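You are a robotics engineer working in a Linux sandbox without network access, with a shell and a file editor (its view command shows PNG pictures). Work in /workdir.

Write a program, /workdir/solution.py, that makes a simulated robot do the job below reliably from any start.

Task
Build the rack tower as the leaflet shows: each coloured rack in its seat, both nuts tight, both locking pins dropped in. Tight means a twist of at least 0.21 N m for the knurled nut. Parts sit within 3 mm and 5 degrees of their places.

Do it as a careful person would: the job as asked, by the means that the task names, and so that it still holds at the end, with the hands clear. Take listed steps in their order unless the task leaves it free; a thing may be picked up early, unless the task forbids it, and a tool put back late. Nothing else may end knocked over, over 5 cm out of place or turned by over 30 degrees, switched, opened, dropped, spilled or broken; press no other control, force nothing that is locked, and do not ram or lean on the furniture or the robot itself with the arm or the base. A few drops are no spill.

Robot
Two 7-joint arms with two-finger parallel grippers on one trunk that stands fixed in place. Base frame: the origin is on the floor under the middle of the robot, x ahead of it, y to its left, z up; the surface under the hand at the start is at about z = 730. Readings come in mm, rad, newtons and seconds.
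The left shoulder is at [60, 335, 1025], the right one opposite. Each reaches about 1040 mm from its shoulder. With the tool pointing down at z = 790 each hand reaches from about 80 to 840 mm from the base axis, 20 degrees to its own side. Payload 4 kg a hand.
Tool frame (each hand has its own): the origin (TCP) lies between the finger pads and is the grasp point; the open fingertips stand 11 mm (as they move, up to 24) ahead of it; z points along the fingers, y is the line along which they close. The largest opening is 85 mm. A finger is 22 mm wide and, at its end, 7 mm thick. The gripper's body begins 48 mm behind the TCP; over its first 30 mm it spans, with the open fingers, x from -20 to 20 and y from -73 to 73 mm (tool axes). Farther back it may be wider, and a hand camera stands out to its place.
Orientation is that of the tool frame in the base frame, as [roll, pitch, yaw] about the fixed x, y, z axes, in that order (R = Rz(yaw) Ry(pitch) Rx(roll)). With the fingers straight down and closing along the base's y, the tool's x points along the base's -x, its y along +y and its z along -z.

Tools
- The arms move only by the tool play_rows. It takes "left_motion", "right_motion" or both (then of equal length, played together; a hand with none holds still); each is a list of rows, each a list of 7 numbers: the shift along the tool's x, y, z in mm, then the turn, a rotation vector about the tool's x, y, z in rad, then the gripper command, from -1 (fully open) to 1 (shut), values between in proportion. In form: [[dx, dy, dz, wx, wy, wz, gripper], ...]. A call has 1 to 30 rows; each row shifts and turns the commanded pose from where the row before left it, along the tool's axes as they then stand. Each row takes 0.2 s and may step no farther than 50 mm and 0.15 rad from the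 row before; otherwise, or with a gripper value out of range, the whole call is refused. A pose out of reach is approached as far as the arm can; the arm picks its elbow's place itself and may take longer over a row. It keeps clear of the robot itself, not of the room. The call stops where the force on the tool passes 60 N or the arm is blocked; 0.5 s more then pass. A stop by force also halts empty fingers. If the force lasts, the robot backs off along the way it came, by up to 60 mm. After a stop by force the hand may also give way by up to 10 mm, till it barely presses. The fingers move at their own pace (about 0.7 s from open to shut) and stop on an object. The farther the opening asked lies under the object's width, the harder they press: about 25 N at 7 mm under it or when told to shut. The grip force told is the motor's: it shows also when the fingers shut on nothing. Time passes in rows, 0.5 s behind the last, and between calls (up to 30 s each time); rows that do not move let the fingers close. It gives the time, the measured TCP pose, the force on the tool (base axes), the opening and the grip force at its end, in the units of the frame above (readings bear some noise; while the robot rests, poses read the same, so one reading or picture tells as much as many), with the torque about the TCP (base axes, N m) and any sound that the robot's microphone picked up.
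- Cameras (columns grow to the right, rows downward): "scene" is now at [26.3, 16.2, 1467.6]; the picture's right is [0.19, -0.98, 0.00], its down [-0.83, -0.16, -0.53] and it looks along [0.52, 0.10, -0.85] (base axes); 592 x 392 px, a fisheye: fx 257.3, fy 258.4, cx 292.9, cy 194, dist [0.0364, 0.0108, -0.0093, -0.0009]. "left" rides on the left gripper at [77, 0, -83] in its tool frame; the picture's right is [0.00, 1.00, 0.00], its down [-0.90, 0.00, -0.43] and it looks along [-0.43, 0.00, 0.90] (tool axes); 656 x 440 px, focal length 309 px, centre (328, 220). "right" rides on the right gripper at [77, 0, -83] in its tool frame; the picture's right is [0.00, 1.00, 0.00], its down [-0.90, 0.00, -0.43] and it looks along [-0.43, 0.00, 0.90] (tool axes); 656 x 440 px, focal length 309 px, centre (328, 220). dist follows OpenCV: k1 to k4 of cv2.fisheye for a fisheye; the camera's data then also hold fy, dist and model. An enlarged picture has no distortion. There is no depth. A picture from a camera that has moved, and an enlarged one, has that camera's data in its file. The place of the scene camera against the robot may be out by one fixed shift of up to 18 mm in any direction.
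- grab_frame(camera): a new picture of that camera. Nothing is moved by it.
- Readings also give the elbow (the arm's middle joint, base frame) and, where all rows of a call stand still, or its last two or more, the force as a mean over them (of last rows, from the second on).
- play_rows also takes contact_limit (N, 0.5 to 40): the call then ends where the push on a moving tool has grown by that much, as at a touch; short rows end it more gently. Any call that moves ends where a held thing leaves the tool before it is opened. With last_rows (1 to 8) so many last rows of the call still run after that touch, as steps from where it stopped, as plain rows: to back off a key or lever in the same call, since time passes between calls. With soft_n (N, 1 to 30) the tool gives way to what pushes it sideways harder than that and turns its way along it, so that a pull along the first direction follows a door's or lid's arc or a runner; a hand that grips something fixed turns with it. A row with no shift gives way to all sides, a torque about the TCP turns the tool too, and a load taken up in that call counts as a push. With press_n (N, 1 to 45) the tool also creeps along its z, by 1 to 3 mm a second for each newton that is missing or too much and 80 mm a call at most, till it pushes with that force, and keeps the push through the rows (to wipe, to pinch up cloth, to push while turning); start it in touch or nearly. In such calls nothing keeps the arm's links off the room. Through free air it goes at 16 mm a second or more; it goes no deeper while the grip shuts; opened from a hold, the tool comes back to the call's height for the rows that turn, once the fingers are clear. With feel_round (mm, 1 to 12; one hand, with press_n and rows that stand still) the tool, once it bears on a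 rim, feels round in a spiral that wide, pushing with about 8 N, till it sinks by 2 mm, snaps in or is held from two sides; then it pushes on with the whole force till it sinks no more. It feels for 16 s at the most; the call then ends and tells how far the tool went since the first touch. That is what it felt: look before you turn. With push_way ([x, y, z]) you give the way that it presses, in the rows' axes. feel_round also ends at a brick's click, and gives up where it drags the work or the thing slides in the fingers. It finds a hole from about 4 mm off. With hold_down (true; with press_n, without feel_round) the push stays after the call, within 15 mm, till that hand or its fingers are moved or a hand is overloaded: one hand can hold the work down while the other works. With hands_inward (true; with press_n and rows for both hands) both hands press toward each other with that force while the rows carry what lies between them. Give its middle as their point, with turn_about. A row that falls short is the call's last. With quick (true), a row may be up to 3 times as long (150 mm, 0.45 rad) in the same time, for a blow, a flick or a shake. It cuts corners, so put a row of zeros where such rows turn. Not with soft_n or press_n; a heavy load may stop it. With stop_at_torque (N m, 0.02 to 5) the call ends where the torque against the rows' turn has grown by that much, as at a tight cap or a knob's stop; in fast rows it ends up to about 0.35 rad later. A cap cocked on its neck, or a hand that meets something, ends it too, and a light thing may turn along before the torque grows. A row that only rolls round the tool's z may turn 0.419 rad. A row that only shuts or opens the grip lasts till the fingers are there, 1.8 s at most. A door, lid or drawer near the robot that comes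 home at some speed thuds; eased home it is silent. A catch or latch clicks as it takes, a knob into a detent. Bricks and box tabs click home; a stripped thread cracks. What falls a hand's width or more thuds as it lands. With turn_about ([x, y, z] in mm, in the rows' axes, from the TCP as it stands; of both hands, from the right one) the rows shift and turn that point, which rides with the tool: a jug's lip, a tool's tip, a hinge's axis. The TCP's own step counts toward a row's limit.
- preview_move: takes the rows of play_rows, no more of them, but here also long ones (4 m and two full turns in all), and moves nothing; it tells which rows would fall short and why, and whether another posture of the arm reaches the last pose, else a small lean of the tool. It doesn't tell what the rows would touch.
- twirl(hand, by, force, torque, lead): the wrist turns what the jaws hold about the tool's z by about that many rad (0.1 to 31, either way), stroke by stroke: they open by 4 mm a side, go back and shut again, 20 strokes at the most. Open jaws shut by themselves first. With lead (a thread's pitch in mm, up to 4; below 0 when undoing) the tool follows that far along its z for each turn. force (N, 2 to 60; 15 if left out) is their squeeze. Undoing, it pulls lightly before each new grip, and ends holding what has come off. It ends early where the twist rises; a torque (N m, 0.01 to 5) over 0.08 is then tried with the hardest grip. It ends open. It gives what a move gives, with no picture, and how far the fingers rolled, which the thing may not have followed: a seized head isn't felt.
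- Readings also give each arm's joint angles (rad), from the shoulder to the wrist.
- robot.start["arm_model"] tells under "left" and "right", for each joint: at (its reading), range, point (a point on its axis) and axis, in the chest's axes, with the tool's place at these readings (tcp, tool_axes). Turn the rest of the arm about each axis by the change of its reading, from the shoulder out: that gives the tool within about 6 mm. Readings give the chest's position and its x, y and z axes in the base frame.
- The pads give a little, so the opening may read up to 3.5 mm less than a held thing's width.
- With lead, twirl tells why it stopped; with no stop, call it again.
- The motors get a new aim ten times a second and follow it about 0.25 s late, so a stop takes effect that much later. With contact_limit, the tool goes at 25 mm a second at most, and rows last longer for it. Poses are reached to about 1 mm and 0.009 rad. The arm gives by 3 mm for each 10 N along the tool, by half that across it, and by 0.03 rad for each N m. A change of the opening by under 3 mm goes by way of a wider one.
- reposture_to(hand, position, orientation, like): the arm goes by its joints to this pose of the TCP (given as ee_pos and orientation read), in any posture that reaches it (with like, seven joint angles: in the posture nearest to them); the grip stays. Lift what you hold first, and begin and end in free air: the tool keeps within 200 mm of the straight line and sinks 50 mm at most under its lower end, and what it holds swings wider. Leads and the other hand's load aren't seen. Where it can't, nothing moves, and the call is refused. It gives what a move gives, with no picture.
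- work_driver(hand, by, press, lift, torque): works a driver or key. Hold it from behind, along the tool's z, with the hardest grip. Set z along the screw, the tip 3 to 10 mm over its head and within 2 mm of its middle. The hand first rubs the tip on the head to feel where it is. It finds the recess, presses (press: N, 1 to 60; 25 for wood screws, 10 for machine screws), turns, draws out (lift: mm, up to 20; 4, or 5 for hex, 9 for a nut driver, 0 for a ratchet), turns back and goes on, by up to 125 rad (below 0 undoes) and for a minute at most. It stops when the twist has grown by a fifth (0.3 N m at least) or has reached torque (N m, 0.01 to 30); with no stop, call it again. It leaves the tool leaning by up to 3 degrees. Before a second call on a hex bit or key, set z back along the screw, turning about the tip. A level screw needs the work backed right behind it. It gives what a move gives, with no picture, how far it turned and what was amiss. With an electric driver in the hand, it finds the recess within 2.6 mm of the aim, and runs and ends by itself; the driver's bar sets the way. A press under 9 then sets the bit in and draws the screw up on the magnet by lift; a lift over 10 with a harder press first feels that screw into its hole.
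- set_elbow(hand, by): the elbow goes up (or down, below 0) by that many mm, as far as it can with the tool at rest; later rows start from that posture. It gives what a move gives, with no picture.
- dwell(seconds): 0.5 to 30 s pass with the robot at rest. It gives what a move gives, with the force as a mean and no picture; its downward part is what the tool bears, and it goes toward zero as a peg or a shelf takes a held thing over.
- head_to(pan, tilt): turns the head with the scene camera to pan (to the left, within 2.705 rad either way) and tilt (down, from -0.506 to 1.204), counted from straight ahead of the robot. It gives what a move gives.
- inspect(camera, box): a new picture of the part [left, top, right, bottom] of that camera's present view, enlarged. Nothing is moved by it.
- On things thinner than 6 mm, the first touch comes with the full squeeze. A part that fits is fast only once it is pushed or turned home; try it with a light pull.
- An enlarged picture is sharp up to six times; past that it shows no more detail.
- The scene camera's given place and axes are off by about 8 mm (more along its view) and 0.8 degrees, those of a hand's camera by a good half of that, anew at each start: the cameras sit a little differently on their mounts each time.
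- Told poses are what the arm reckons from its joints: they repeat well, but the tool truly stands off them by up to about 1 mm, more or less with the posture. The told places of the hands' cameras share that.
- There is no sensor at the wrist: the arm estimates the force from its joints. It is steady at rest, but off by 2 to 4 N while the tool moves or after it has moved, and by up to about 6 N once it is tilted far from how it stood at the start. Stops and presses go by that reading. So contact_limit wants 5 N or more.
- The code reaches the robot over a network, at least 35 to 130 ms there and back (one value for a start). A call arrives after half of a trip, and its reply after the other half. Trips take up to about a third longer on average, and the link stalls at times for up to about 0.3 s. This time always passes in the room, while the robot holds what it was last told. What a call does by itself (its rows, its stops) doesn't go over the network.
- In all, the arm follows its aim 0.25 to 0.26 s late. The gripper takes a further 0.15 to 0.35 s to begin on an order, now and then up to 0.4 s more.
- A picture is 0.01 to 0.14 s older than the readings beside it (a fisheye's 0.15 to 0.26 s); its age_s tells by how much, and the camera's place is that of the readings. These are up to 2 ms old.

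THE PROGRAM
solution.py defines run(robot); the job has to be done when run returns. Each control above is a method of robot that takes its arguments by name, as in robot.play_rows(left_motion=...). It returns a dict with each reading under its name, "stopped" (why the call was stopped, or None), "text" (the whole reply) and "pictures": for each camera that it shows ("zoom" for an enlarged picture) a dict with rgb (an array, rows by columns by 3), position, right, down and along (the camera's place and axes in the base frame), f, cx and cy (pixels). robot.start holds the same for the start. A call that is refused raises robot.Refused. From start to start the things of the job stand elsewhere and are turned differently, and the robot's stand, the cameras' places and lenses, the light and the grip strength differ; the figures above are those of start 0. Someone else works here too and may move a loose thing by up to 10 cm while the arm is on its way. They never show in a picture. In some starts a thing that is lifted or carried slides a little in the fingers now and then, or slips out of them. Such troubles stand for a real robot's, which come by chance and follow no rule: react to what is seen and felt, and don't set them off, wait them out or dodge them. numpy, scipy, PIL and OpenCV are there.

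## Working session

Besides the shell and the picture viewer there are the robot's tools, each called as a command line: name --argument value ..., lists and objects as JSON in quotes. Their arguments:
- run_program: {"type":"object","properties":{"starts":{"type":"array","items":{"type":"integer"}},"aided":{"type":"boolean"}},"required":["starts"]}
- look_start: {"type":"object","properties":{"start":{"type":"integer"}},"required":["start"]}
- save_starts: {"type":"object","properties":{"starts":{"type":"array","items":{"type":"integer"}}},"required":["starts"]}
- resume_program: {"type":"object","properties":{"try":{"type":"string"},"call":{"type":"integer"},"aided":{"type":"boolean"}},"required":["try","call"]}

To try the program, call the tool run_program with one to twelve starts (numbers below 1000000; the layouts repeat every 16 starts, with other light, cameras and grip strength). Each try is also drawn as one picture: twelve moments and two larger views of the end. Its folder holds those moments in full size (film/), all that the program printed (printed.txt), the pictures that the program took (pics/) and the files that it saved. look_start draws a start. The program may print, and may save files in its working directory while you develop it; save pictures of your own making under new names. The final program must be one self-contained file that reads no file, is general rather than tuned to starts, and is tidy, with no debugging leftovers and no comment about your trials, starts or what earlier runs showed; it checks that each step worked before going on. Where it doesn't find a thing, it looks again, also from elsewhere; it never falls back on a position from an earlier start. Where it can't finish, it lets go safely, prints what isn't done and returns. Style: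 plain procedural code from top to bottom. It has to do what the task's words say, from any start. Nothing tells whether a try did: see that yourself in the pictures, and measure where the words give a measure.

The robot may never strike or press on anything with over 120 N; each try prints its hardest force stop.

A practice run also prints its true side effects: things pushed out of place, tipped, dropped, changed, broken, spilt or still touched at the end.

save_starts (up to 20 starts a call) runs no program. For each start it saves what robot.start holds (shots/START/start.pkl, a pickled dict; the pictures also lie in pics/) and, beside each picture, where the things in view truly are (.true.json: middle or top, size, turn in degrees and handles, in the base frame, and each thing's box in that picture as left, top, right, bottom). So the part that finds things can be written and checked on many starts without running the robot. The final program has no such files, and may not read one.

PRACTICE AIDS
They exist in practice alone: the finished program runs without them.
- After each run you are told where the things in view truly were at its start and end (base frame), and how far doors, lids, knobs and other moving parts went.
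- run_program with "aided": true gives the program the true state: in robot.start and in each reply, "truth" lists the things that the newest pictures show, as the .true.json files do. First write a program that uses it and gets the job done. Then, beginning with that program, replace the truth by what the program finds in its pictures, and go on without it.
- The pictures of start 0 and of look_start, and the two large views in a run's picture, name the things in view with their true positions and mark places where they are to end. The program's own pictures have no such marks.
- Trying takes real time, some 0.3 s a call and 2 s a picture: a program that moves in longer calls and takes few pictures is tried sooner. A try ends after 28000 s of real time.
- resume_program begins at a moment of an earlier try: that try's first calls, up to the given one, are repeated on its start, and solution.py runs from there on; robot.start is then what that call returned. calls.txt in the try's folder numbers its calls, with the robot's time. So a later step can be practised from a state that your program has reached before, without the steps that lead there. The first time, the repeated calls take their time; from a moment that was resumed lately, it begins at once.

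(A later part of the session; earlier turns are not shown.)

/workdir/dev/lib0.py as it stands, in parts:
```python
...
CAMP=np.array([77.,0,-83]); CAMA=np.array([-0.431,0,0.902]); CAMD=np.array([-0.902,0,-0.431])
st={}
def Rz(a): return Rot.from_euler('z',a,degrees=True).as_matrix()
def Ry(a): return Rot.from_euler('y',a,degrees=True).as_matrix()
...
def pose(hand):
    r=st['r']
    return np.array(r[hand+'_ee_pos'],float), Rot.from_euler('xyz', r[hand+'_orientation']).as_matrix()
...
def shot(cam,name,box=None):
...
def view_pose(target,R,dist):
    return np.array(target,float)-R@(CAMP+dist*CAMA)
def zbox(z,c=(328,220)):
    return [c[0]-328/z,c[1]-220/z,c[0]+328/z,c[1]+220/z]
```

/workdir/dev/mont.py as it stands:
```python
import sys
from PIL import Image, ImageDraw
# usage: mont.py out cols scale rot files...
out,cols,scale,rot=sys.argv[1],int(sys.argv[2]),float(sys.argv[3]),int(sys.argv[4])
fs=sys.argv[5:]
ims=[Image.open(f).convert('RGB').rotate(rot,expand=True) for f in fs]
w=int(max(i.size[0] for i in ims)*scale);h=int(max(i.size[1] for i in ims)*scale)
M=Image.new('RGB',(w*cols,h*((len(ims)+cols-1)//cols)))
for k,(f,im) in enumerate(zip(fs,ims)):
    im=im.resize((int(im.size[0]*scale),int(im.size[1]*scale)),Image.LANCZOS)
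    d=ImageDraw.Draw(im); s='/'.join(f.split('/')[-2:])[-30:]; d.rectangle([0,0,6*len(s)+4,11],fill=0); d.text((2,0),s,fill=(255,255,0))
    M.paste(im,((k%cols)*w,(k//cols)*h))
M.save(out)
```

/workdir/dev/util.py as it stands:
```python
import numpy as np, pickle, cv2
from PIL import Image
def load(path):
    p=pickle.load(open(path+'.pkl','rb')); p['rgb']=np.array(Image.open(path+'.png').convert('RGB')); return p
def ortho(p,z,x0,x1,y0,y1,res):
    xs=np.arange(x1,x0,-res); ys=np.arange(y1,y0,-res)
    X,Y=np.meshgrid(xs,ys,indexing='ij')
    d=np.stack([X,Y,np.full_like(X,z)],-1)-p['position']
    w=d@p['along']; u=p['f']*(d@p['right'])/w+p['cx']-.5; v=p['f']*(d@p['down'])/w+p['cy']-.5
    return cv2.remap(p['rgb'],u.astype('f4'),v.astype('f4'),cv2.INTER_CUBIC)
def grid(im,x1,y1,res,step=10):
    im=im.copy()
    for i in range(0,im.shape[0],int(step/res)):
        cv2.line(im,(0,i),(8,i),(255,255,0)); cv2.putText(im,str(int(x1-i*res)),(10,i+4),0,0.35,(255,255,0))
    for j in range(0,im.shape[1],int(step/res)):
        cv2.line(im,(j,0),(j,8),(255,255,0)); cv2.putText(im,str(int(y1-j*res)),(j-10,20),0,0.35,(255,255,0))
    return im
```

run_program --starts '[1]' --aided true

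```text
start 1: the program ran to its end; ended at 52 s after 47 calls; force stops 0; side effects: none; picture: runs/005_start1/film.png
truly, at the start (base frame, mm): blue half rack middle [730.0, -275.0, 752.0], turned -61.0 degrees; tower spacer middle [422.0, 366.0, 759.0], turned -21.0 degrees; red half rack middle [459.0, -131.0, 760.0], turned -153.0 degrees; tower spacer middle [380.0, 466.0, 759.0], turned -5.0 degrees; tower shelf middle [300.0, 412.0, 754.0], turned 87.0 degrees; yellow half rack middle [585.0, -120.0, 760.0], turned -90.0 degrees; tower spacer middle [264.0, 211.0, 751.0], turned -3.0 degrees; green half rack middle [440.0, -266.0, 760.0], turned -114.0 degrees; tower spacer middle [636.0, -30.0, 759.0], turned -139.0 degrees; tower shelf middle [486.0, 370.0, 763.0], turned -90.0 degrees; white half rack middle [585.0, -235.0, 760.0], turned -90.0 degrees; tower spacer middle [352.0, 155.0, 759.0], turned 158.0 degrees; pink half rack middle [325.0, -228.0, 760.0], turned -92.0 degrees; tower spacer middle [638.0, -297.0, 759.0], turned -9.0 degrees; tower top plate middle [591.0, 370.0, 766.0], turned -90.0 degrees; locking pin middle [544.0, -326.0, 831.0], turned -90.0 degrees
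truly, at the end (base frame, mm): blue half rack middle [730.0, -275.0, 752.0], turned -61.0 degrees; tower spacer middle [422.0, 366.0, 759.0], turned -21.0 degrees; red half rack middle [459.0, -131.0, 760.0], turned -153.0 degrees; tower spacer middle [380.0, 466.0, 759.0], turned -5.0 degrees; tower shelf middle [300.0, 412.0, 754.0], turned 87.0 degrees; yellow half rack middle [585.0, -120.0, 760.0], turned -90.0 degrees; tower spacer middle [264.0, 211.0, 751.0], turned -3.0 degrees; green half rack middle [440.0, -266.0, 760.0], turned -114.0 degrees; tower spacer middle [636.0, -30.0, 759.0], turned -139.0 degrees; tower shelf middle [486.0, 370.0, 763.0], turned -90.0 degrees; white half rack middle [585.0, -235.0, 760.0], turned -90.0 degrees; tower spacer middle [352.0, 155.0, 759.0], turned 158.0 degrees; pink half rack middle [325.0, -228.0, 760.0], turned -92.0 degrees; tower spacer middle [638.0, -297.0, 759.0], turned -9.0 degrees; tower top plate middle [591.0, 370.0, 766.0], turned -90.0 degrees; locking pin middle [544.0, -326.0, 831.0], turned -90.0 degrees
foot_top_z': [738.0, 782.0]}, {'name': 'tower spacer', 'centre': [380.0, 466.0, 759.0], 'size': [20.0, 19.0, 42.0], 'yaw': -5.0, 'tilt': 0, 'foot_top_z': [738.0, 780.0]}, {'name': 'tower shelf', 'centre': [300.0, 412.0, 754.0], 'size': [250.0, 77.0, 35.0], 'yaw': 87.0, 'tilt': 9, 'foot_top_z': [730.0, 778.0]}, {'name': 'yellow half rack', 'centre': [585.0, -120.0, 760.0], 'size': [82.0, 53.0, 44.0], 'yaw': -90.0, 'tilt': 0, 'foot_top_z': [738.0, 782.0]}, {'name': 'tower spacer', 'centre': [264.0, 211.0, 751.0], 'size': [20.0, 19.0, 42.0], 'yaw': -3.0, 'tilt': 0, 'foot_top_z': [730.0, 772.0]}, {'name': 'green half rack', 'centre': [440.0, -266.0, 760.0], 'size': [82.0, 53.0, 44.0], 'yaw': -114.0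, 'tilt': 0, 'foot_top_z': [738.0, 782.0]}, {'name': 'tower spacer', 'centre': [636.0, -30.0, 759.0], 'size': [20.0, 19.0, 42.0], 'yaw': -139.0, 'tilt': 0, 'foot_top_z': [738.0, 780.0]}, {'name': 'tower shelf', 'centre': [486.0, 370.0, 763.0], 'size': [250.0, 77.0, 35.0], 'yaw': -90.0, 'tilt': 0, 'foot_top_z': [746.0, 781.0]}, {'name': 'white half rack', 'centre': [585.0, -235.0, 760.0], 'size': [82.0, 53.0, 44.0], 'yaw': -90.0, 'tilt': 0, 'foot_top_z': [738.0, 782.0]}, {'name': 'tower spacer', 'centre': [352.0, 155.0, 759.0], 'size': [20.0, 19.0, 42.0], 'yaw': 158.0, 'tilt': 0, 'foot_top_z': [738.0, 780.0]}, {'name': 'pink half rack', 'centre': [325.0, -228.0, 760.0], 'size': [82.0, 53.0, 44.0], 'yaw': -92.0, 'tilt': 0, 'foot_top_z': [738.0, 782.0]}, {'name': 'tower spacer', 'centre': [638.0, -297.0, 759.0], 'size': [20.0, 19.0, 42.0], 'yaw': -9.0, 'tilt': 0, 'foot_top_z': [738.0, 780.0]}, {'name': 'tower top plate', 'centre': [591.0, 370.0, 766.0], 'size': [250.0, 77.0, 40.0], 'yaw': -90.0, 'tilt': 0, 'foot_top_z': [746.0, 786.0]}, {'name': 'locking pin', 'centre': [544.0, -326.0, 831.0], 'size': [16.0, 16.0, 178.0], 'yaw': -90.0, 'tilt': 1, 'foot_top_z': [742.0, 920.0]}], 'pictures': {}}
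left go [450 120 900] err [ 0.3  0.4 -0.4] [-0.004  0.004 -0.004] F [-0.5, -0.7, 1.9] w 85.2 t 35.9
right go [ 450 -200 1050] err [ 0.1  0.4 -0.5] [-0.002 -0.002  0.002] F [1.3, -1.1, 0.4] w 85.2 t 38.9
right turn -90 None [0.86, 0.288, 0.731, 1.573, -0.201, 1.358, -0.11] [[3.84, -3.316]]
right turn -90 None [1.244, 0.644, 1.62, 1.585, -0.642, 1.583, -1.201] [[2.269, -4.887]]
right go [ 450.  -134.8 1080.5] err [ 0.8 -0.2  0.2] [-0.004 -0.001  0.003] F [0.6, -1.3, 0.0] w 85.2 t 44.8
left go [450 120 900] err [-0.6  0.3 -0.4] [ 0.004 -0.002  0.003] F [0.6, 1.7, -1.2] w 18.8 t 49.8
```

```bash
cd /workdir; d=runs/005_start1; cut -c1-330 $d/printed.txt | head -32; python3 dev/mont.py view/a.png 2 1 180 $d/{fing85,fing60,fing30,fing6}.png; python3 dev/mont.py view/b.png 2 1.2 180 $d/{side_open,side_20,back_20,back_open}.png
```

```text
right go [ 420 -300 1100] err [-0.1 -0.2  0. ] [-0.004  0.    -0.001] F [-0.4, 0.9, -0.7] w 85.2 t 1.3
left go [ 450.5   80.  1013.7] err [-0.3  0.4 -0.3] [-0.002  0.002  0.001] F [0.0, 0.1, -1.5] w 85.2 t 2.4
left go [362.4  80.  963.3] err [ 0.2  0.  -0. ] [ 0.002  0.003 -0.003] F [-1.6, -1.7, 1.1] w 85.2 t 4.0
left go [ 491.7  154.5 1010.3] err [0.2 0.2 1.3] [-0.004 -0.004  0.004] F [0.1, -1.0, 0.2] w 85.2 t 6.8
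left go [ 520.   166.8 1049.8] err [-14.2  -6.3 -18.3] [ 0.069 -0.038 -0.383] F [-0.5, 1.2, -1.2] w 85.2 t 8.5
left go [520.  237.6 963.3] err [-14.7 -71.6  62.5] [-0.022  0.366 -0.362] F [-0.2, -1.0, -0.2] w 85.2 t 9.6
left go [ 450  200 1050] err [-0.4  1.1  0. ] [ 0.002 -0.003  0.002] F [-0.6, -2.2, 0.2] w 85.2 t 12.3
left go [ 469.8   20.1 1031.7] err [ 0.1 -0.2  0.3] [-0.001 -0.004 -0.004] F [-1.8, 0.9, -1.1] w 85.2 t 14.4
left go [ 559.1   12.3 1031.7] err [ 0.3 -1.1  0.6] [-0.011  0.004  0.005] F [-0.7, 1.1, -0.9] w 85.2 t 16.9
left go [ 450  200 1050] err [-0.7  0.8  0. ] [ 0.004 -0.002  0.001] F [-0.7, -2.3, 1.2] w 85.2 t 20.3
left go [400 100 930] err [ 0.1 -0.1 -0.9] [-0.004  0.004 -0.004] F [-1.8, -0.1, -1.5] w 85.2 t 21.8
85 85.2 [400.5, 99.9, 928.9] 22.5
60 60.4 [400.5, 99.9, 928.9] 24.1
30 30.4 [400.5, 100.0, 928.9] 25.6
6 6.8 [400.5, 100.0, 928.9] 27.1
[400.5, 100.0, 928.9] [3.138, 0.002, -3.138]
[400.5, 100.0, 928.9] [3.138, 0.002, -3.138]
[400.5, 100.0, 928.8] [3.138, 0.002, -3.138]
[400.5, 99.9, 928.9] [3.138, 0.002, -3.138]
[400.5, 99.9, 928.9] [3.138, 0.002, -3.138]
[399.5, 99.9, 929.1] [3.138, 0.002, -3.138]
[399.6, 99.9, 929.2] [3.138, 0.002, -3.138]
[398.3, 99.6, 929.0] [3.138, 0.002, -3.138]
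{'stopped': None, 'text': 'left hand would fall short: row 1 (row 1: joint 4 at its end (1 is at the shoulder); short by 272.0 mm and 0.0 rad; no clear posture reaches the last pose from here)', 'left hand would fall short': 'row 1 (row 1: joint 4 at its end (1 is at the shoulder); short by 272.0 mm and 0.0 rad; no clear posture
left go [450 120 900] err [ 0.3  0.4 -0.4] [-0.004  0.004 -0.004] F [-0.5, -0.7, 1.9] w 85.2 t 35.9
right go [ 450 -200 1050] err [ 0.1  0.4 -0.5] [-0.002 -0.002  0.002] F [1.3, -1.1, 0.4] w 85.2 t 38.9
right turn -90 None [0.86, 0.288, 0.731, 1.573, -0.201, 1.358, -0.11] [[3.84, -3.316]]
right turn -90 None [1.244, 0.644, 1.62, 1.585, -0.642, 1.583, -1.201] [[2.269, -4.887]]
right go [ 450.  -134.8 1080.5] err [ 0.8 -0.2  0.2] [-0.004 -0.001  0.003] F [0.6, -1.3, 0.0] w 85.2 t 44.8
left go [450 120 900] err [-0.6  0.3 -0.4] [ 0.004 -0.002  0.003] F [0.6, 1.7, -1.2] w 18.8 t 49.8
```

View /workdir/view/a.png

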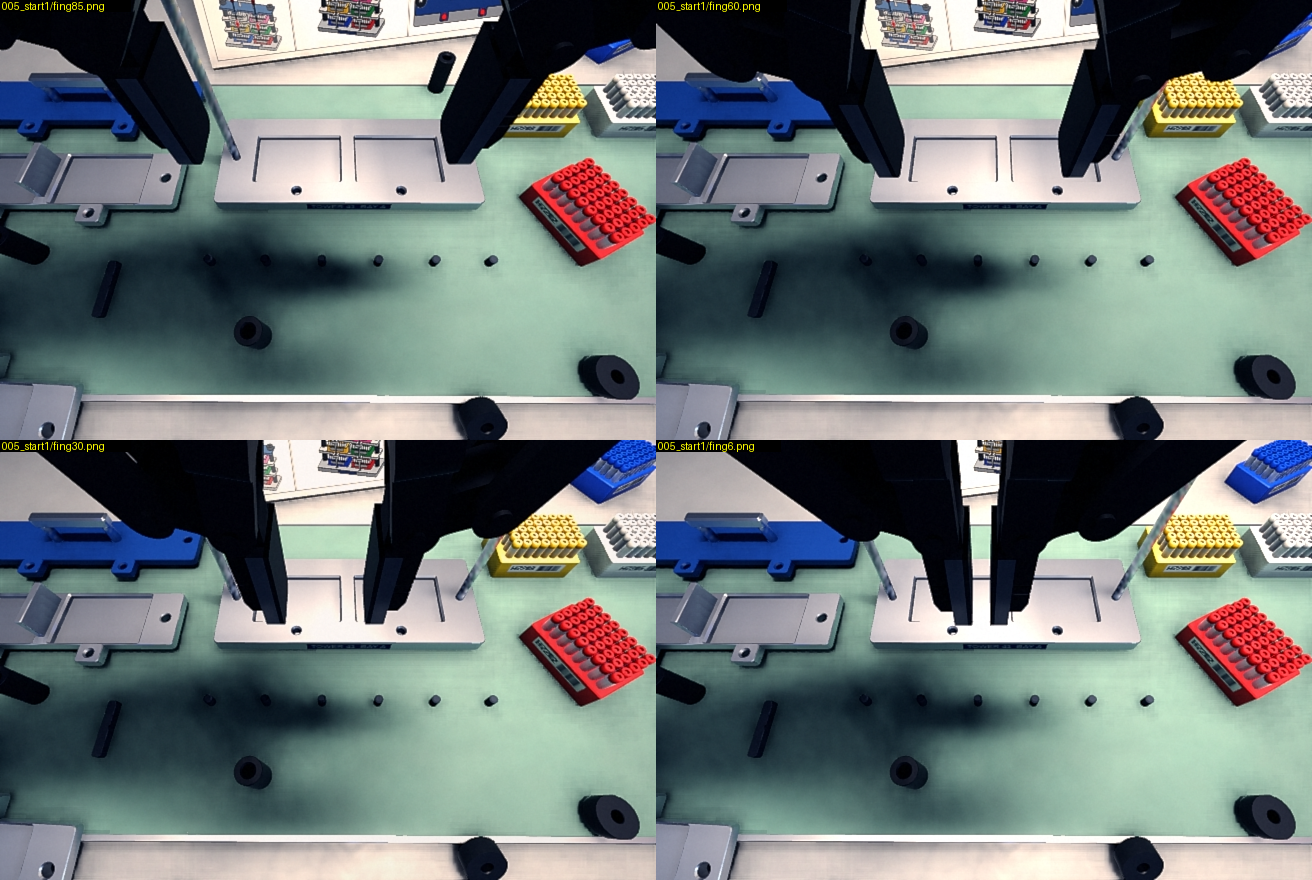

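View /workdir/view/b.png

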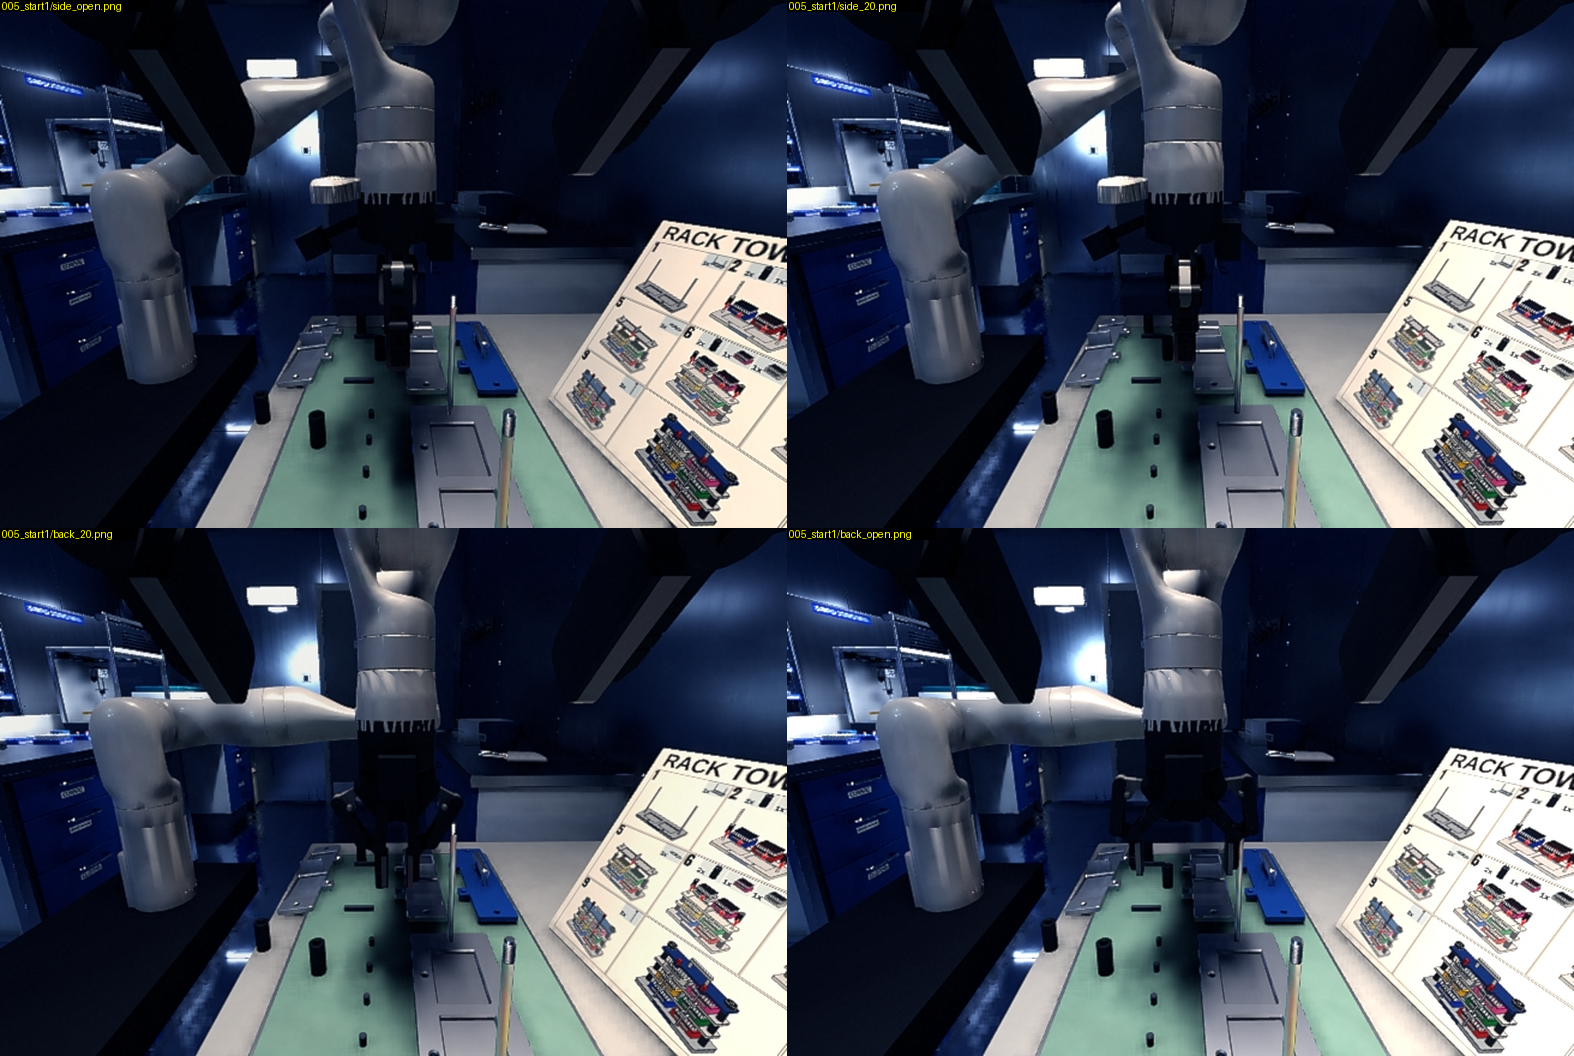

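```bash
cd /workdir; python3 -c "
import sys; sys.path.insert(0,'dev')
from util import *
out=[]
for n in ['side_20','back_20','back_open']:
    p=load('runs/005_start1/'+n); t=np.array(p['reading']['left_ee_pos'])
    res=0.5
    X,Z=np.meshgrid(np.arange(-130,130,res),np.arange(260,-50,-res))
    d=np.stack([X+t[0],np.full_like(X,t[1]),Z+t[2]],-1)-p['position']
    w=d@p['along']; u=p['f']*(d@p['right'])/w+p['cx']-.5; v=p['f']*(d@p['down'])/w+p['cy']-.5
    im=cv2.remap(p['rgb'],u.astype('f4'),v.astype('f4'),cv2.INTER_CUBIC)
    im=(255*np.clip(im/120,0,1)**0.5).astype('u1').copy()
    for z in range(-40,260,20):
        i=int((260-z)/res); cv2.line(im,(0,i),(8,i),(255,255,0)); cv2.putText(im,str(-z),(10,i+4),0,0.4,(255,255,0))
        for x in range(-120,130,20): cv2.circle(im,(int((x+130)/res),i),1,(255,0,0),-1)
    for x in range(-120,130,20): cv2.putText(im,str(-x),(int((x+130)/res)-10,12),0,0.4,(255,255,0))
    out.append(im)
Image.fromarray(np.hstack(out)).save('view/a.png')
"
```

```text
(no output)
```

View /workdir/view/a.png

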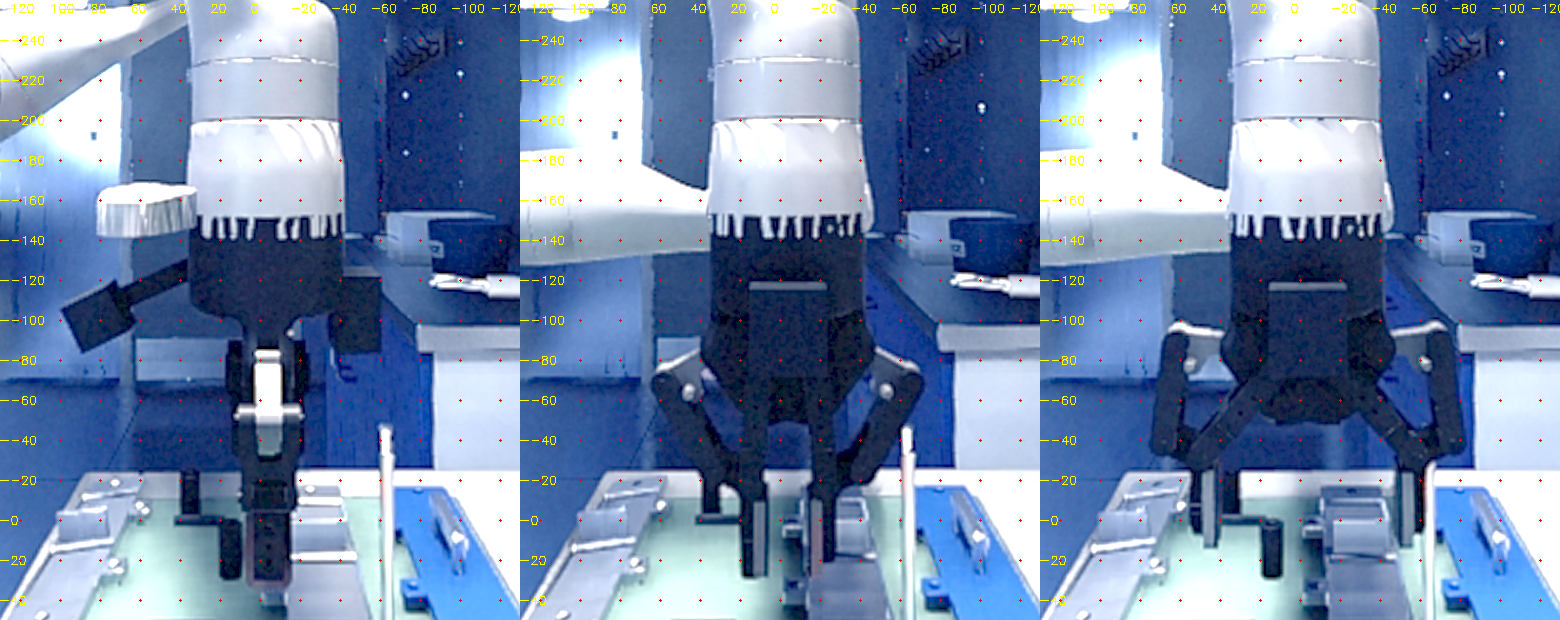

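```bash
cd /workdir
python3 -c "
import pickle, numpy as np
np.set_printoptions(precision=3,suppress=True,linewidth=150)
from scipy.spatial.transform import Rotation as Rot
for i in (0,):
  s=pickle.load(open(f'shots/{i}/start.pkl','rb'))
  for h,m in s['arm_model'].items():
    T=np.eye(4); print(h)
    for a,p,q in zip(np.array(m['axis']),np.array(m['point']),m['at']):
        print('  ',T[:3,:3]@a, T[:3,:3]@p+T[:3,3])
        R=Rot.from_rotvec(-a*q).as_matrix(); E=np.eye(4);E[:3,:3]=R;E[:3,3]=p-R@p; T=T@E
    print(T[:3,:3]@np.array(m['tcp'])+T[:3,3]); print(T[:3,:3]@np.array(m['tool_axes']).T)
for i in range(0,16,3):
  s=pickle.load(open(f'shots/{i}/start.pkl','rb'))
  for h in ('left','right'):
    p=s['pictures'][h]; R=Rot.from_euler('xyz',s[h+'_orientation']).as_matrix()
    print(i,h,R.T@(p['position']-s[h+'_ee_pos']),R.T@p['along'],R.T@p['right'],p['f'],p['cx'],p['cy'])
"
```

```text
left
   [ 0.  0. -1.] [  60.   330.  -128.4]
   [0. 1. 0.] [ 60.043 335.404   0.   ]
   [-0.  0.  1.] [ 59.982 341.742 210.327]
   [-0.  1.  0.] [ 60.019 335.392 420.711]
   [ 0. -0.  1.] [ 60.003 328.952 629.114]
   [-0.  1.  0.] [ 60.012 328.777 735.064]
   [ 0. -0.  1.] [ 60.044 328.66  902.564]
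[  60.017  328.638 1044.564]
[[-1.  0.  0.]
 [-0. -1. -0.]
 [ 0. -0.  1.]]
right
   [0. 0. 1.] [  60.  -330.  -128.4]
   [0. 1. 0.] [  60.036 -335.412    0.   ]
   [ 0.  0. -1.] [  60.011 -341.791  210.421]
   [ 0.  1. -0.] [  60.016 -335.397  420.791]
   [-0. -0. -1.] [  60.12  -329.01   629.224]
   [ 0.  1. -0.] [  60.066 -328.837  735.193]
   [-0.  0. -1.] [  60.123 -328.706  902.693]
[  60.149 -328.797 1044.693]
[[-1. -0.  0.]
 [ 0. -1. -0.]
 [ 0. -0.  1.]]
0 left [ 76.9     0.017 -82.3  ] [-0.43   0.001  0.903] [ 0.001  1.    -0.001] 308.6 328.0 220.0
0 right [ 76.817   0.082 -83.177] [-0.431  0.003  0.902] [ 0.001  1.    -0.002] 308.6 328.0 220.0
3 left [ 77.     0.08 -82.6 ] [-0.432 -0.001  0.902] [-0.  1.  0.] 308.6 328.0 220.0
3 right [ 75.401   0.476 -79.899] [-0.432 -0.001  0.902] [-0.001  1.     0.   ] 308.6 328.0 220.0
6 left [ 77.2    0.18 -82.3 ] [-0.43  -0.     0.903] [-0.  1.  0.] 308.6 328.0 220.0
6 right [ 75.778  -0.407 -80.803] [-0.43  -0.     0.903] [-0.001  1.    -0.   ] 308.6 328.0 220.0
9 left [ 76.7     0.097 -82.4  ] [-0.43   0.001  0.903] [-0.     1.    -0.002] 308.6 328.0 220.0
9 right [ 76.337   0.024 -81.753] [-0.429  0.001  0.904] [ 0.     1.    -0.001] 308.6 328.0 220.0
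12 left [ 77.     -0.173 -82.4  ] [-0.431  0.     0.902] [0.001 1.    0.   ] 308.6 328.0 220.0
12 right [ 76.831   0.521 -83.255] [-0.43  -0.001  0.903] [0.002 1.    0.002] 308.6 328.0 220.0
15 left [ 76.9     0.182 -82.7  ] [-0.43   0.001  0.903] [-0.     1.    -0.001] 308.6 328.0 220.0
15 right [ 75.085  -0.148 -79.001] [-0.43  -0.     0.903] [-0.  1.  0.] 308.6 328.0 220.0
```

```bash
cd /workdir; python3 -c "
import pickle, glob, numpy as np
np.set_printoptions(precision=3,suppress=True,linewidth=150)
from scipy.spatial.transform import Rotation as Rot
for f in sorted(glob.glob('runs/005_start1/*.pkl'))+sorted(glob.glob('runs/004_start0/[rps][aip][cna]*.pkl'))[:5]+glob.glob('runs/003*/leaf.pkl')[:4]:
    p=pickle.load(open(f,'rb')); s=p['reading']
    h=min(('left','right'),key=lambda h:np.linalg.norm(p['position']-s[h+'_ee_pos'])); R=Rot.from_euler('xyz',s[h+'_orientation']).as_matrix()
    print(f[5:],h,R.T@(p['position']-s[h+'_ee_pos']),R.T@p['along'],p['age_s'])
s=pickle.load(open(f'shots/1/start.pkl','rb'))
for h in ('left','right'):
    p=s['pictures'][h]; R=Rot.from_euler('xyz',s[h+'_orientation']).as_matrix()
    print(h,R.T@(p['position']-s[h+'_ee_pos']))
"
```

```text
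005_start1/back_20.pkl right [ 76.962   0.725 -83.064] [-0.431 -0.001  0.902] 0.038
005_start1/back_open.pkl right [ 76.897   0.399 -82.989] [-0.431  0.001  0.902] 0.029
005_start1/fing30.pkl left [ 76.637  -0.327 -82.755] [-0.431  0.001  0.902] 0.031
005_start1/fing6.pkl left [ 76.637  -0.327 -82.755] [-0.431  0.001  0.902] 0.033
005_start1/fing60.pkl left [ 76.637  -0.227 -82.755] [-0.431  0.001  0.902] 0.052
005_start1/fing85.pkl left [ 76.637  -0.227 -82.755] [-0.432  0.001  0.902] 0.04
005_start1/l0.pkl left [ 76.565   0.186 -82.447] [-0.432 -0.     0.902] 0.054
005_start1/l1.pkl left [ 77.071   0.079 -82.559] [-0.432 -0.     0.902] 0.042
005_start1/l2.pkl left [ 76.694  -0.04  -82.272] [-0.431  0.001  0.902] 0.035
005_start1/l3.pkl left [ 76.832   0.133 -82.607] [-0.43   0.002  0.903] 0.043
005_start1/l4.pkl left [ 78.035   0.676 -82.56 ] [-0.432  0.003  0.902] 0.026
005_start1/l5.pkl left [ 76.314  -0.256 -82.306] [-0.43  -0.002  0.903] 0.043
005_start1/l6.pkl left [ 77.057   0.    -82.197] [-0.43  -0.003  0.903] 0.042
005_start1/side_20.pkl right [ 76.897   0.399 -82.989] [-0.431  0.001  0.902] 0.041
005_start1/side_open.pkl right [ 77.032   0.542 -83.013] [-0.431 -0.001  0.902] 0.039
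004_start0/pin_f.pkl right [ 76.917   0.05  -83.12 ] [-0.429  0.004  0.903] 0.022
004_start0/pin_top.pkl right [ 76.62    0.309 -83.138] [-0.43   0.001  0.903] 0.043
004_start0/rack_f.pkl right [ 76.889   0.255 -83.221] [-0.429  0.002  0.903] 0.019
004_start0/rack_s.pkl right [ 76.766   0.197 -82.781] [-0.43   0.001  0.903] 0.025
004_start0/rack_top.pkl right [ 76.319   0.225 -83.073] [-0.427  0.001  0.904] 0.038
003_start21/leaf.pkl left [ 77.922   0.056 -82.267] [-0.43   0.002  0.903] 0.044
003_start12/leaf.pkl left [ 77.501   0.367 -82.4  ] [-0.431  0.002  0.902] 0.131
003_start2/leaf.pkl left [ 77.524  -0.613 -82.235] [-0.429 -0.002  0.903] 0.043
003_start4/leaf.pkl left [ 77.228   0.177 -82.677] [-0.432 -0.     0.902] 0.035
left [ 76.4     0.321 -82.5  ]
right [ 77.5     0.356 -83.1  ]
```

```bash
cd /workdir; cat > dev/lib1.py <<'EOF'
def frame(p=(0,0,0),R=np.eye(3)):
    T=np.eye(4); T[:3,:3]=R; T[:3,3]=p; return T
MOUNT=frame([77,0,-83],np.column_stack([[0,1,0],CAMD,CAMA]))
def rz(a): return Rot.from_euler('z',a).as_matrix()
def ry(a): return Rot.from_euler('y',a).as_matrix()
SH={'left':np.array([60,335.4,1024.8]),'right':np.array([60,-335.4,1024.8])}
SG={'left':np.array([-1,1,1,1,1,1,1]),'right':np.array([1,1,-1,1,-1,1,-1])}
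L1,L2,L3=420.7,314.4,309.5
HI=np.array([2.9,2.1,2.9,2.45,2.9,1.98,2.8])
def ik(hand,T):
    d=T[:3,3]-L3*T[:3,2]-SH[hand]; Dn=np.linalg.norm(d); u=d/Dn
    if Dn>728: return None
    up=np.array([0,0,1.])-u[2]*u; up/=np.linalg.norm(up); side=np.cross(up,u)
    a=(L1**2-L2**2+Dn**2)/(2*Dn); r=np.sqrt(L1**2-a*a)
    s=1 if hand=='left' else -1
    for phi in np.radians([0,15,-15,30,-30,45,60])*s:
        E=u*a+r*(np.cos(phi)*up+np.sin(phi)*side); e=E/L1
        a1=np.arctan2(e[1],e[0]); a2=np.arccos(e[2])
        if e[:2]@d[:2]<0: a1=np.arctan2(-e[1],-e[0]); a2=-a2
        R=rz(a1)@ry(a2); f=R.T@(d-E)/L2
        a3=np.arctan2(f[1],f[0]); a4=np.arccos(np.clip(f[2],-1,1))
        M=(R@rz(a3)@ry(a4)).T@T[:3,:3]@np.diag([-1,-1,1])
        q=np.array([a1,a2,a3,a4,np.arctan2(M[1,2],M[0,2]),np.arccos(M[2,2]),np.arctan2(M[2,1],-M[2,0])])
        if (abs(q)<HI).all(): return q*SG[hand]
def repo(hand,T):
    q=ik(hand,T)
    if q is None: print('no ik',hand,T[:3,3].round()); return False
    t0=st['r']['time']; q0=np.array(st['r'][hand+'_joint angles'])
    try:
        st['r']=st['robot'].reposture_to(hand=hand,position=[float(v) for v in T[:3,3]],orientation=[float(v) for v in Rot.from_matrix(T[:3,:3]).as_euler('xyz')],like=[float(v) for v in q])
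    except st['robot'].Refused as e:
        print('refused',hand,T[:3,3].round(),str(e)[:300]); return False
    p1,R1=pose(hand)
    print(hand,T[:3,3].round(),'err',(p1-T[:3,3]).round(1),'dq',(np.array(st['r'][hand+'_joint angles'])-q).round(2),'span',abs(q-q0).max().round(2),'dt',round(st['r']['time']-t0,1),st['r']['stopped'] or '')
    return True
def cam_at(p,yaw,tilt):
    R=Rz(yaw)@Ry(tilt)@D
    return frame(np.array(p,float)-R@CAMP,R)
def still(cam,name,z=1):
    st['r']=st['robot'].dwell(seconds=0.5)
    shot(cam,name,zbox(z) if z>1 else None)
EOF
cat dev/lib0.py dev/lib1.py - > solution.py <<'EOF'
def run(robot):
    st['r']=robot.start; st['robot']=robot
    pin=[t for t in robot.start['truth'] if t['name']=='locking pin'][0]['centre']
    ox,oy=pin[0]-594,pin[1]+326
    B=np.array([570+ox,80+oy,750.])
    for hand,s in (('right',-1),('left',1)):
        repo(hand,frame([300,s*480,1120],D))
    for hand,s in (('left',1),('right',-1)):
        for k,(x,y,yaw,t) in enumerate([(320,420,0,8),(320,110,0,8),(520,260,s*90,12),(730,110,180,25),(730,420,180,25)]):
            if repo(hand,cam_at([x,s*y,1130],yaw,t)): still(hand,f's_{hand}{k}')
        az=np.degrees(np.arctan2(B[1]-s*335,B[0]-60))
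        for k,(yaw,t) in enumerate([(180,25),(s*90,5),(0,-20),(-s*70,0)]):
            R=Rz(yaw)@Ry(t)@D
            if repo(hand,frame(view_pose(B+[0,0,50],R,350 if t>-10 else 400),R)): still(hand,f'c_{hand}{k}',1.3 if k%2==0 else 1)
        repo(hand,frame([300,s*480,1120],D))
EOF
```

```text
(no output)
```

run_program --starts '[0,9]' --aided true

```text
start 0: the program ran to its end; ended at 181 s after 55 calls; force stops 0; side effects: none; picture: runs/006_start0/film.png
truly, at the start (base frame, mm): blue half rack middle [728.0, -249.0, 756.0], turned -172.0 degrees; tower spacer middle [580.0, -94.0, 759.0], turned -138.0 degrees; red half rack middle [345.0, -109.0, 758.0], turned 65.0 degrees; tower spacer middle [389.0, 65.0, 759.0], turned 82.0 degrees; tower shelf middle [431.0, 370.0, 763.0], turned -90.0 degrees; yellow half rack middle [672.0, -137.0, 760.0], turned -167.0 degrees; tower spacer middle [315.0, 43.0, 751.0], turned -97.0 degrees; green half rack middle [468.0, -242.0, 760.0], turned 59.0 degrees; tower spacer middle [329.0, 304.0, 751.0], turned -10.0 degrees; tower shelf middle [536.0, 370.0, 763.0], turned -90.0 degrees; white half rack middle [602.0, -236.0, 760.0], turned -113.0 degrees; tower spacer middle [450.0, 50.0, 759.0], turned -32.0 degrees; pink half rack middle [540.0, -423.0, 752.0], turned -10.0 degrees; tower spacer middle [624.0, 237.0, 759.0], turned -40.0 degrees; tower top plate middle [676.0, 442.0, 766.0], turned 108.0 degrees; locking pin middle [594.0, -326.0, 831.0], turned -90.0 degrees
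truly, at the end (base frame, mm): blue half rack middle [728.0, -249.0, 756.0], turned -172.0 degrees; tower spacer middle [580.0, -94.0, 759.0], turned -138.0 degrees; red half rack middle [345.0, -109.0, 758.0], turned 65.0 degrees; tower spacer middle [389.0, 65.0, 759.0], turned 82.0 degrees; tower shelf middle [431.0, 370.0, 763.0], turned -90.0 degrees; yellow half rack middle [672.0, -137.0, 760.0], turned -167.0 degrees; tower spacer middle [315.0, 43.0, 751.0], turned -97.0 degrees; green half rack middle [468.0, -242.0, 760.0], turned 59.0 degrees; tower spacer middle [329.0, 304.0, 751.0], turned -10.0 degrees; tower shelf middle [536.0, 370.0, 763.0], turned -90.0 degrees; white half rack middle [602.0, -236.0, 760.0], turned -113.0 degrees; tower spacer middle [450.0, 50.0, 759.0], turned -32.0 degrees; pink half rack middle [540.0, -423.0, 752.0], turned -10.0 degrees; tower spacer middle [624.0, 237.0, 759.0], turned -40.0 degrees; tower top plate middle [676.0, 442.0, 766.0], turned 108.0 degrees; locking pin middle [594.0, -326.0, 831.0], turned -90.0 degrees
right [ 300. -480. 1120.] err [ 0.7 -0.2 -0.2] dq [-0.01  0.01  0.   -0.01  0.    0.    0.02] span 5.1 dt 15.4 
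left [ 300.  480. 1120.] err [ 0.4 -0.1 -0.1] dq [ 0.05  0.01  0.06 -0.    0.01 -0.    0.01] span 5.03 dt 15.2 
left [ 385.  420. 1037.] err [0.3 0.2 0.4] dq [-0.02 -0.03 -0.01  0.02  0.02  0.    0.  ] span 0.96 dt 3.3 
left [ 385.  110. 1037.] err [-0.4  0.5  0. ] dq [-0.06 -0.   -0.07  0.01  0.02 -0.01 -0.01] span 5.3 dt 16.4 
left [ 520.  318. 1033.] err [0.1 0.  0.2] dq [ 0.01  0.    0.03 -0.   -0.01  0.01  0.03] span 0.88 dt 3.6 
left [ 695.  110. 1022.] err [-0.1  0.  -0.3] dq [-0.   -0.    0.02  0.01 -0.02 -0.    0.02] span 2.26 dt 7.5 
left [ 695.  420. 1022.] err [-0.2 -0.2  0.6] dq [-0.02  0.   -0.01 -0.01 -0.    0.    0.01] span 0.69 dt 3.1 
left [ 539.   80. 1042.] err [-0.3 -0.1 -0.2] dq [ 0.01 -0.01  0.03  0.01 -0.03 -0.01  0.03] span 1.01 dt 3.9 
left [ 570.   27. 1038.] err [0.2 0.1 0.3] dq [-0.01 -0.01 -0.01  0.01  0.01 -0.    0.  ] span 1.82 dt 6.5 
left [ 385.   80. 1028.] err [-0.1 -0.4  0.2] dq [-0.07 -0.01 -0.07  0.01  0.01 -0.01  0.  ] span 1.05 dt 4.1 
left [ 545.  149. 1033.] err [-0.2  0.4 -0.4] dq [ 0.   -0.01  0.02  0.01 -0.01 -0.    0.02] span 4.41 dt 13.7 
left [ 300.  480. 1120.] err [-0.5 -0.2  0. ] dq [ 0.01  0.    0.02 -0.    0.   -0.01  0.02] span 0.91 dt 3.6 
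right [ 385. -420. 1037.] err [ 0.1 -0.2  0.6] dq [-0.01 -0.02 -0.    0.01  0.02  0.01  0.01] span 1.02 dt 3.4 
right [ 385. -110. 1037.] err [ 0.2 -0.1 -0.1] dq [-0.07 -0.   -0.08  0.01  0.02 -0.   -0.01] span 5.3 dt 16.3 
right [ 520. -318. 1033.] err [ 0.3 -0.2 -0. ] dq [ 0.01 -0.    0.04  0.   -0.02  0.    0.03] span 0.87 dt 3.6 
right [ 695. -110. 1022.] err [ 0.4  0.2 -0.5] dq [ 0.   -0.    0.03  0.01 -0.03 -0.    0.02] span 2.26 dt 7.5 
right [ 695. -420. 1022.] err [ 0.1 -0.4  0.3] dq [-0.02  0.   -0.01 -0.01  0.01  0.01  0.01] span 0.69 dt 3.2 
right [ 539.   80. 1042.] err [-0.3 -0.3  0.1] dq [-0.   -0.01  0.01  0.02 -0.01 -0.01  0.01] span 1.2 dt 4.6 
no ik right [ 570.  133. 1038.]
right [ 385.   80. 1028.] err [ 0.3 -0.3  0.1] dq [-0.01 -0.01 -0.01  0.02  0.01 -0.01 -0.  ] span 2.9 dt 9.5 
right [ 545.   11. 1033.] err [ 0.1  0.2 -0.4] dq [ 0.   -0.01  0.03  0.02 -0.02 -0.01  0.02] span 4.47 dt 13.9 
right [ 300. -480. 1120.] err [ 0.   0.  -0.2] dq [ 0.12  0.    0.13 -0.    0.01 -0.    0.01] span 1.17 dt 4.0

start 9: the program ran to its end; ended at 174 s after 52 calls; force stops 0; side effects: none; picture: runs/006_start9/film.png
truly, at the start (base frame, mm): blue half rack middle [677.0, -186.0, 760.0], turned -5.0 degrees; tower spacer middle [434.0, 118.0, 751.0], turned -94.0 degrees; red half rack middle [640.0, -70.0, 760.0], turned -90.0 degrees; tower spacer middle [809.0, 317.0, 751.0], turned 167.0 degrees; tower shelf middle [531.0, 420.0, 763.0], turned -90.0 degrees; yellow half rack middle [457.0, -15.0, 760.0], turned 175.0 degrees; tower spacer middle [728.0, -88.0, 759.0], turned -121.0 degrees; green half rack middle [573.0, -242.0, 760.0], turned 51.0 degrees; tower spacer middle [469.0, -141.0, 759.0], turned -44.0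 degrees; tower shelf middle [636.0, 420.0, 763.0], turned -90.0 degrees; white half rack middle [826.0, -152.0, 756.0], turned -77.0 degrees; tower spacer middle [472.0, 256.0, 759.0], turned -52.0 degrees; pink half rack middle [530.0, 126.0, 760.0], turned 84.0 degrees; tower spacer middle [788.0, 112.0, 759.0], turned 82.0 degrees; tower top plate middle [832.0, 480.0, 761.0], turned 161.0 degrees; locking pin middle [694.0, -274.0, 831.0], turned -90.0 degrees
truly, at the end (base frame, mm): blue half rack middle [677.0, -186.0, 760.0], turned -5.0 degrees; tower spacer middle [434.0, 118.0, 751.0], turned -94.0 degrees; red half rack middle [640.0, -70.0, 760.0], turned -90.0 degrees; tower spacer middle [809.0, 317.0, 751.0], turned 167.0 degrees; tower shelf middle [531.0, 420.0, 763.0], turned -90.0 degrees; yellow half rack middle [457.0, -15.0, 760.0], turned 175.0 degrees; tower spacer middle [728.0, -88.0, 759.0], turned -121.0 degrees; green half rack middle [573.0, -242.0, 760.0], turned 51.0 degrees; tower spacer middle [469.0, -141.0, 759.0], turned -44.0 degrees; tower shelf middle [636.0, 420.0, 763.0], turned -90.0 degrees; white half rack middle [826.0, -152.0, 756.0], turned -77.0 degrees; tower spacer middle [472.0, 256.0, 759.0], turned -52.0 degrees; pink half rack middle [530.0, 126.0, 760.0], turned 84.0 degrees; tower spacer middle [788.0, 112.0, 759.0], turned 82.0 degrees; tower top plate middle [832.0, 480.0, 761.0], turned 161.0 degrees; locking pin middle [694.0, -274.0, 831.0], turned -90.0 degrees
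right [ 300. -480. 1120.] err [ 0.3 -0.1  0.2] dq [ 0.05  0.01  0.07 -0.01  0.01  0.    0.01] span 5.07 dt 15.3 
left [ 300.  480. 1120.] err [ 0.1  0.4 -0.2] dq [ 0.    0.01  0.02 -0.    0.   -0.    0.02] span 5.22 dt 15.7 
left [ 385.  420. 1037.] err [0.2 0.2 0.5] dq [-0.01 -0.03 -0.    0.02  0.02 -0.    0.  ] span 1.0 dt 3.3 
left [ 385.  110. 1037.] err [-0.2  0.2 -0.1] dq [-0.05 -0.   -0.05  0.01  0.02 -0.   -0.  ] span 5.3 dt 16.4 
left [ 520.  318. 1033.] err [ 0.2 -0.2 -0.2] dq [ 0.01  0.    0.04 -0.   -0.02  0.01  0.03] span 0.88 dt 3.4 
left [ 695.  110. 1022.] err [-0.4 -0.6  0.2] dq [-0.01 -0.01  0.    0.01 -0.01 -0.01  0.02] span 2.26 dt 7.5 
left [ 695.  420. 1022.] err [0.2 0.5 0.5] dq [-0.03  0.   -0.02 -0.01 -0.    0.    0.02] span 0.7 dt 3.1 
left [ 639.  132. 1042.] err [ 0.1 -0.3 -0.5] dq [ 0.   -0.01  0.02  0.02 -0.02 -0.02  0.02] span 0.75 dt 3.3 
left [ 670.   79. 1038.] err [-0.2 -0.1  0.3] dq [-0.01 -0.02 -0.03  0.04  0.02 -0.02  0.01] span 1.69 dt 5.9 
left [ 485.  132. 1028.] err [-0.3  0.   0.2] dq [-0.06 -0.   -0.05  0.01  0.01 -0.    0.01] span 1.41 dt 4.6 
left [ 645.  201. 1033.] err [-0.2 -0.1  0.1] dq [-0.01 -0.    0.01  0.01 -0.   -0.    0.02] span 4.61 dt 14.1 
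left [ 300.  480. 1120.] err [-0.5  0.2  0.5] dq [ 0.09  0.    0.1  -0.    0.01 -0.    0.01] span 0.89 dt 3.2 
right [ 385. -420. 1037.] err [ 0.   0.2 -0.2] dq [-0.01 -0.03 -0.    0.02  0.02 -0.01  0.  ] span 0.95 dt 3.3 
right [ 385. -110. 1037.] err [-0.1  0.3 -0.2] dq [-0.07 -0.   -0.08  0.01  0.02 -0.   -0.  ] span 5.3 dt 16.2 
right [ 520. -318. 1033.] err [ 0.4 -0.6 -0. ] dq [-0.    0.    0.02 -0.   -0.01  0.01  0.02] span 0.88 dt 3.5 
right [ 695. -110. 1022.] err [-0.4  0.2  0.2] dq [ 0.   -0.01  0.02  0.01 -0.02 -0.01  0.02] span 2.25 dt 7.4 
right [ 695. -420. 1022.] err [-0.6 -0.8 -0.1] dq [-0.03  0.   -0.02 -0.    0.01 -0.    0.01] span 0.69 dt 3.1 
right [ 639.  132. 1042.] err [ 0.1  0.4 -0.2] dq [-0.01 -0.01 -0.02  0.03  0.02 -0.01 -0.  ] span 1.03 dt 4.0 
no ik right [ 670.  185. 1038.]
right [ 485.  132. 1028.] err [ 0.1 -0.2  0.4] dq [-0.   -0.01  0.01  0.03 -0.   -0.02  0.  ] span 2.92 dt 9.4 
no ik right [ 645.   63. 1033.]
right [ 300. -480. 1120.] err [ 0.  -0.1  0. ] dq [ 0.01  0.    0.03 -0.    0.   -0.    0.02] span 4.7 dt 14.5
```

```bash
cd /workdir; d=runs/006_start9; ls -l --time-style=full-iso $d/printed.txt $d/solution.py runs/006_start0/printed.txt runs/006_start0/solution.py; python3 dev/mont.py view/a.png 3 0.9 0 $d/s_*.png $d/c_left[02].png
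```

```text
-rw-r--r-- 1 agent agent 2365 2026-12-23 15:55:42.804267000 +0000 runs/006_start0/printed.txt
-rw-r--r-- 1 agent agent 5155 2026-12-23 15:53:20.876552151 +0000 runs/006_start0/solution.py
-rw-r--r-- 1 agent agent 2288 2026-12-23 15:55:36.675365057 +0000 runs/006_start9/printed.txt
-rw-r--r-- 1 agent agent 5155 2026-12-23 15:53:20.732943427 +0000 runs/006_start9/solution.py
```

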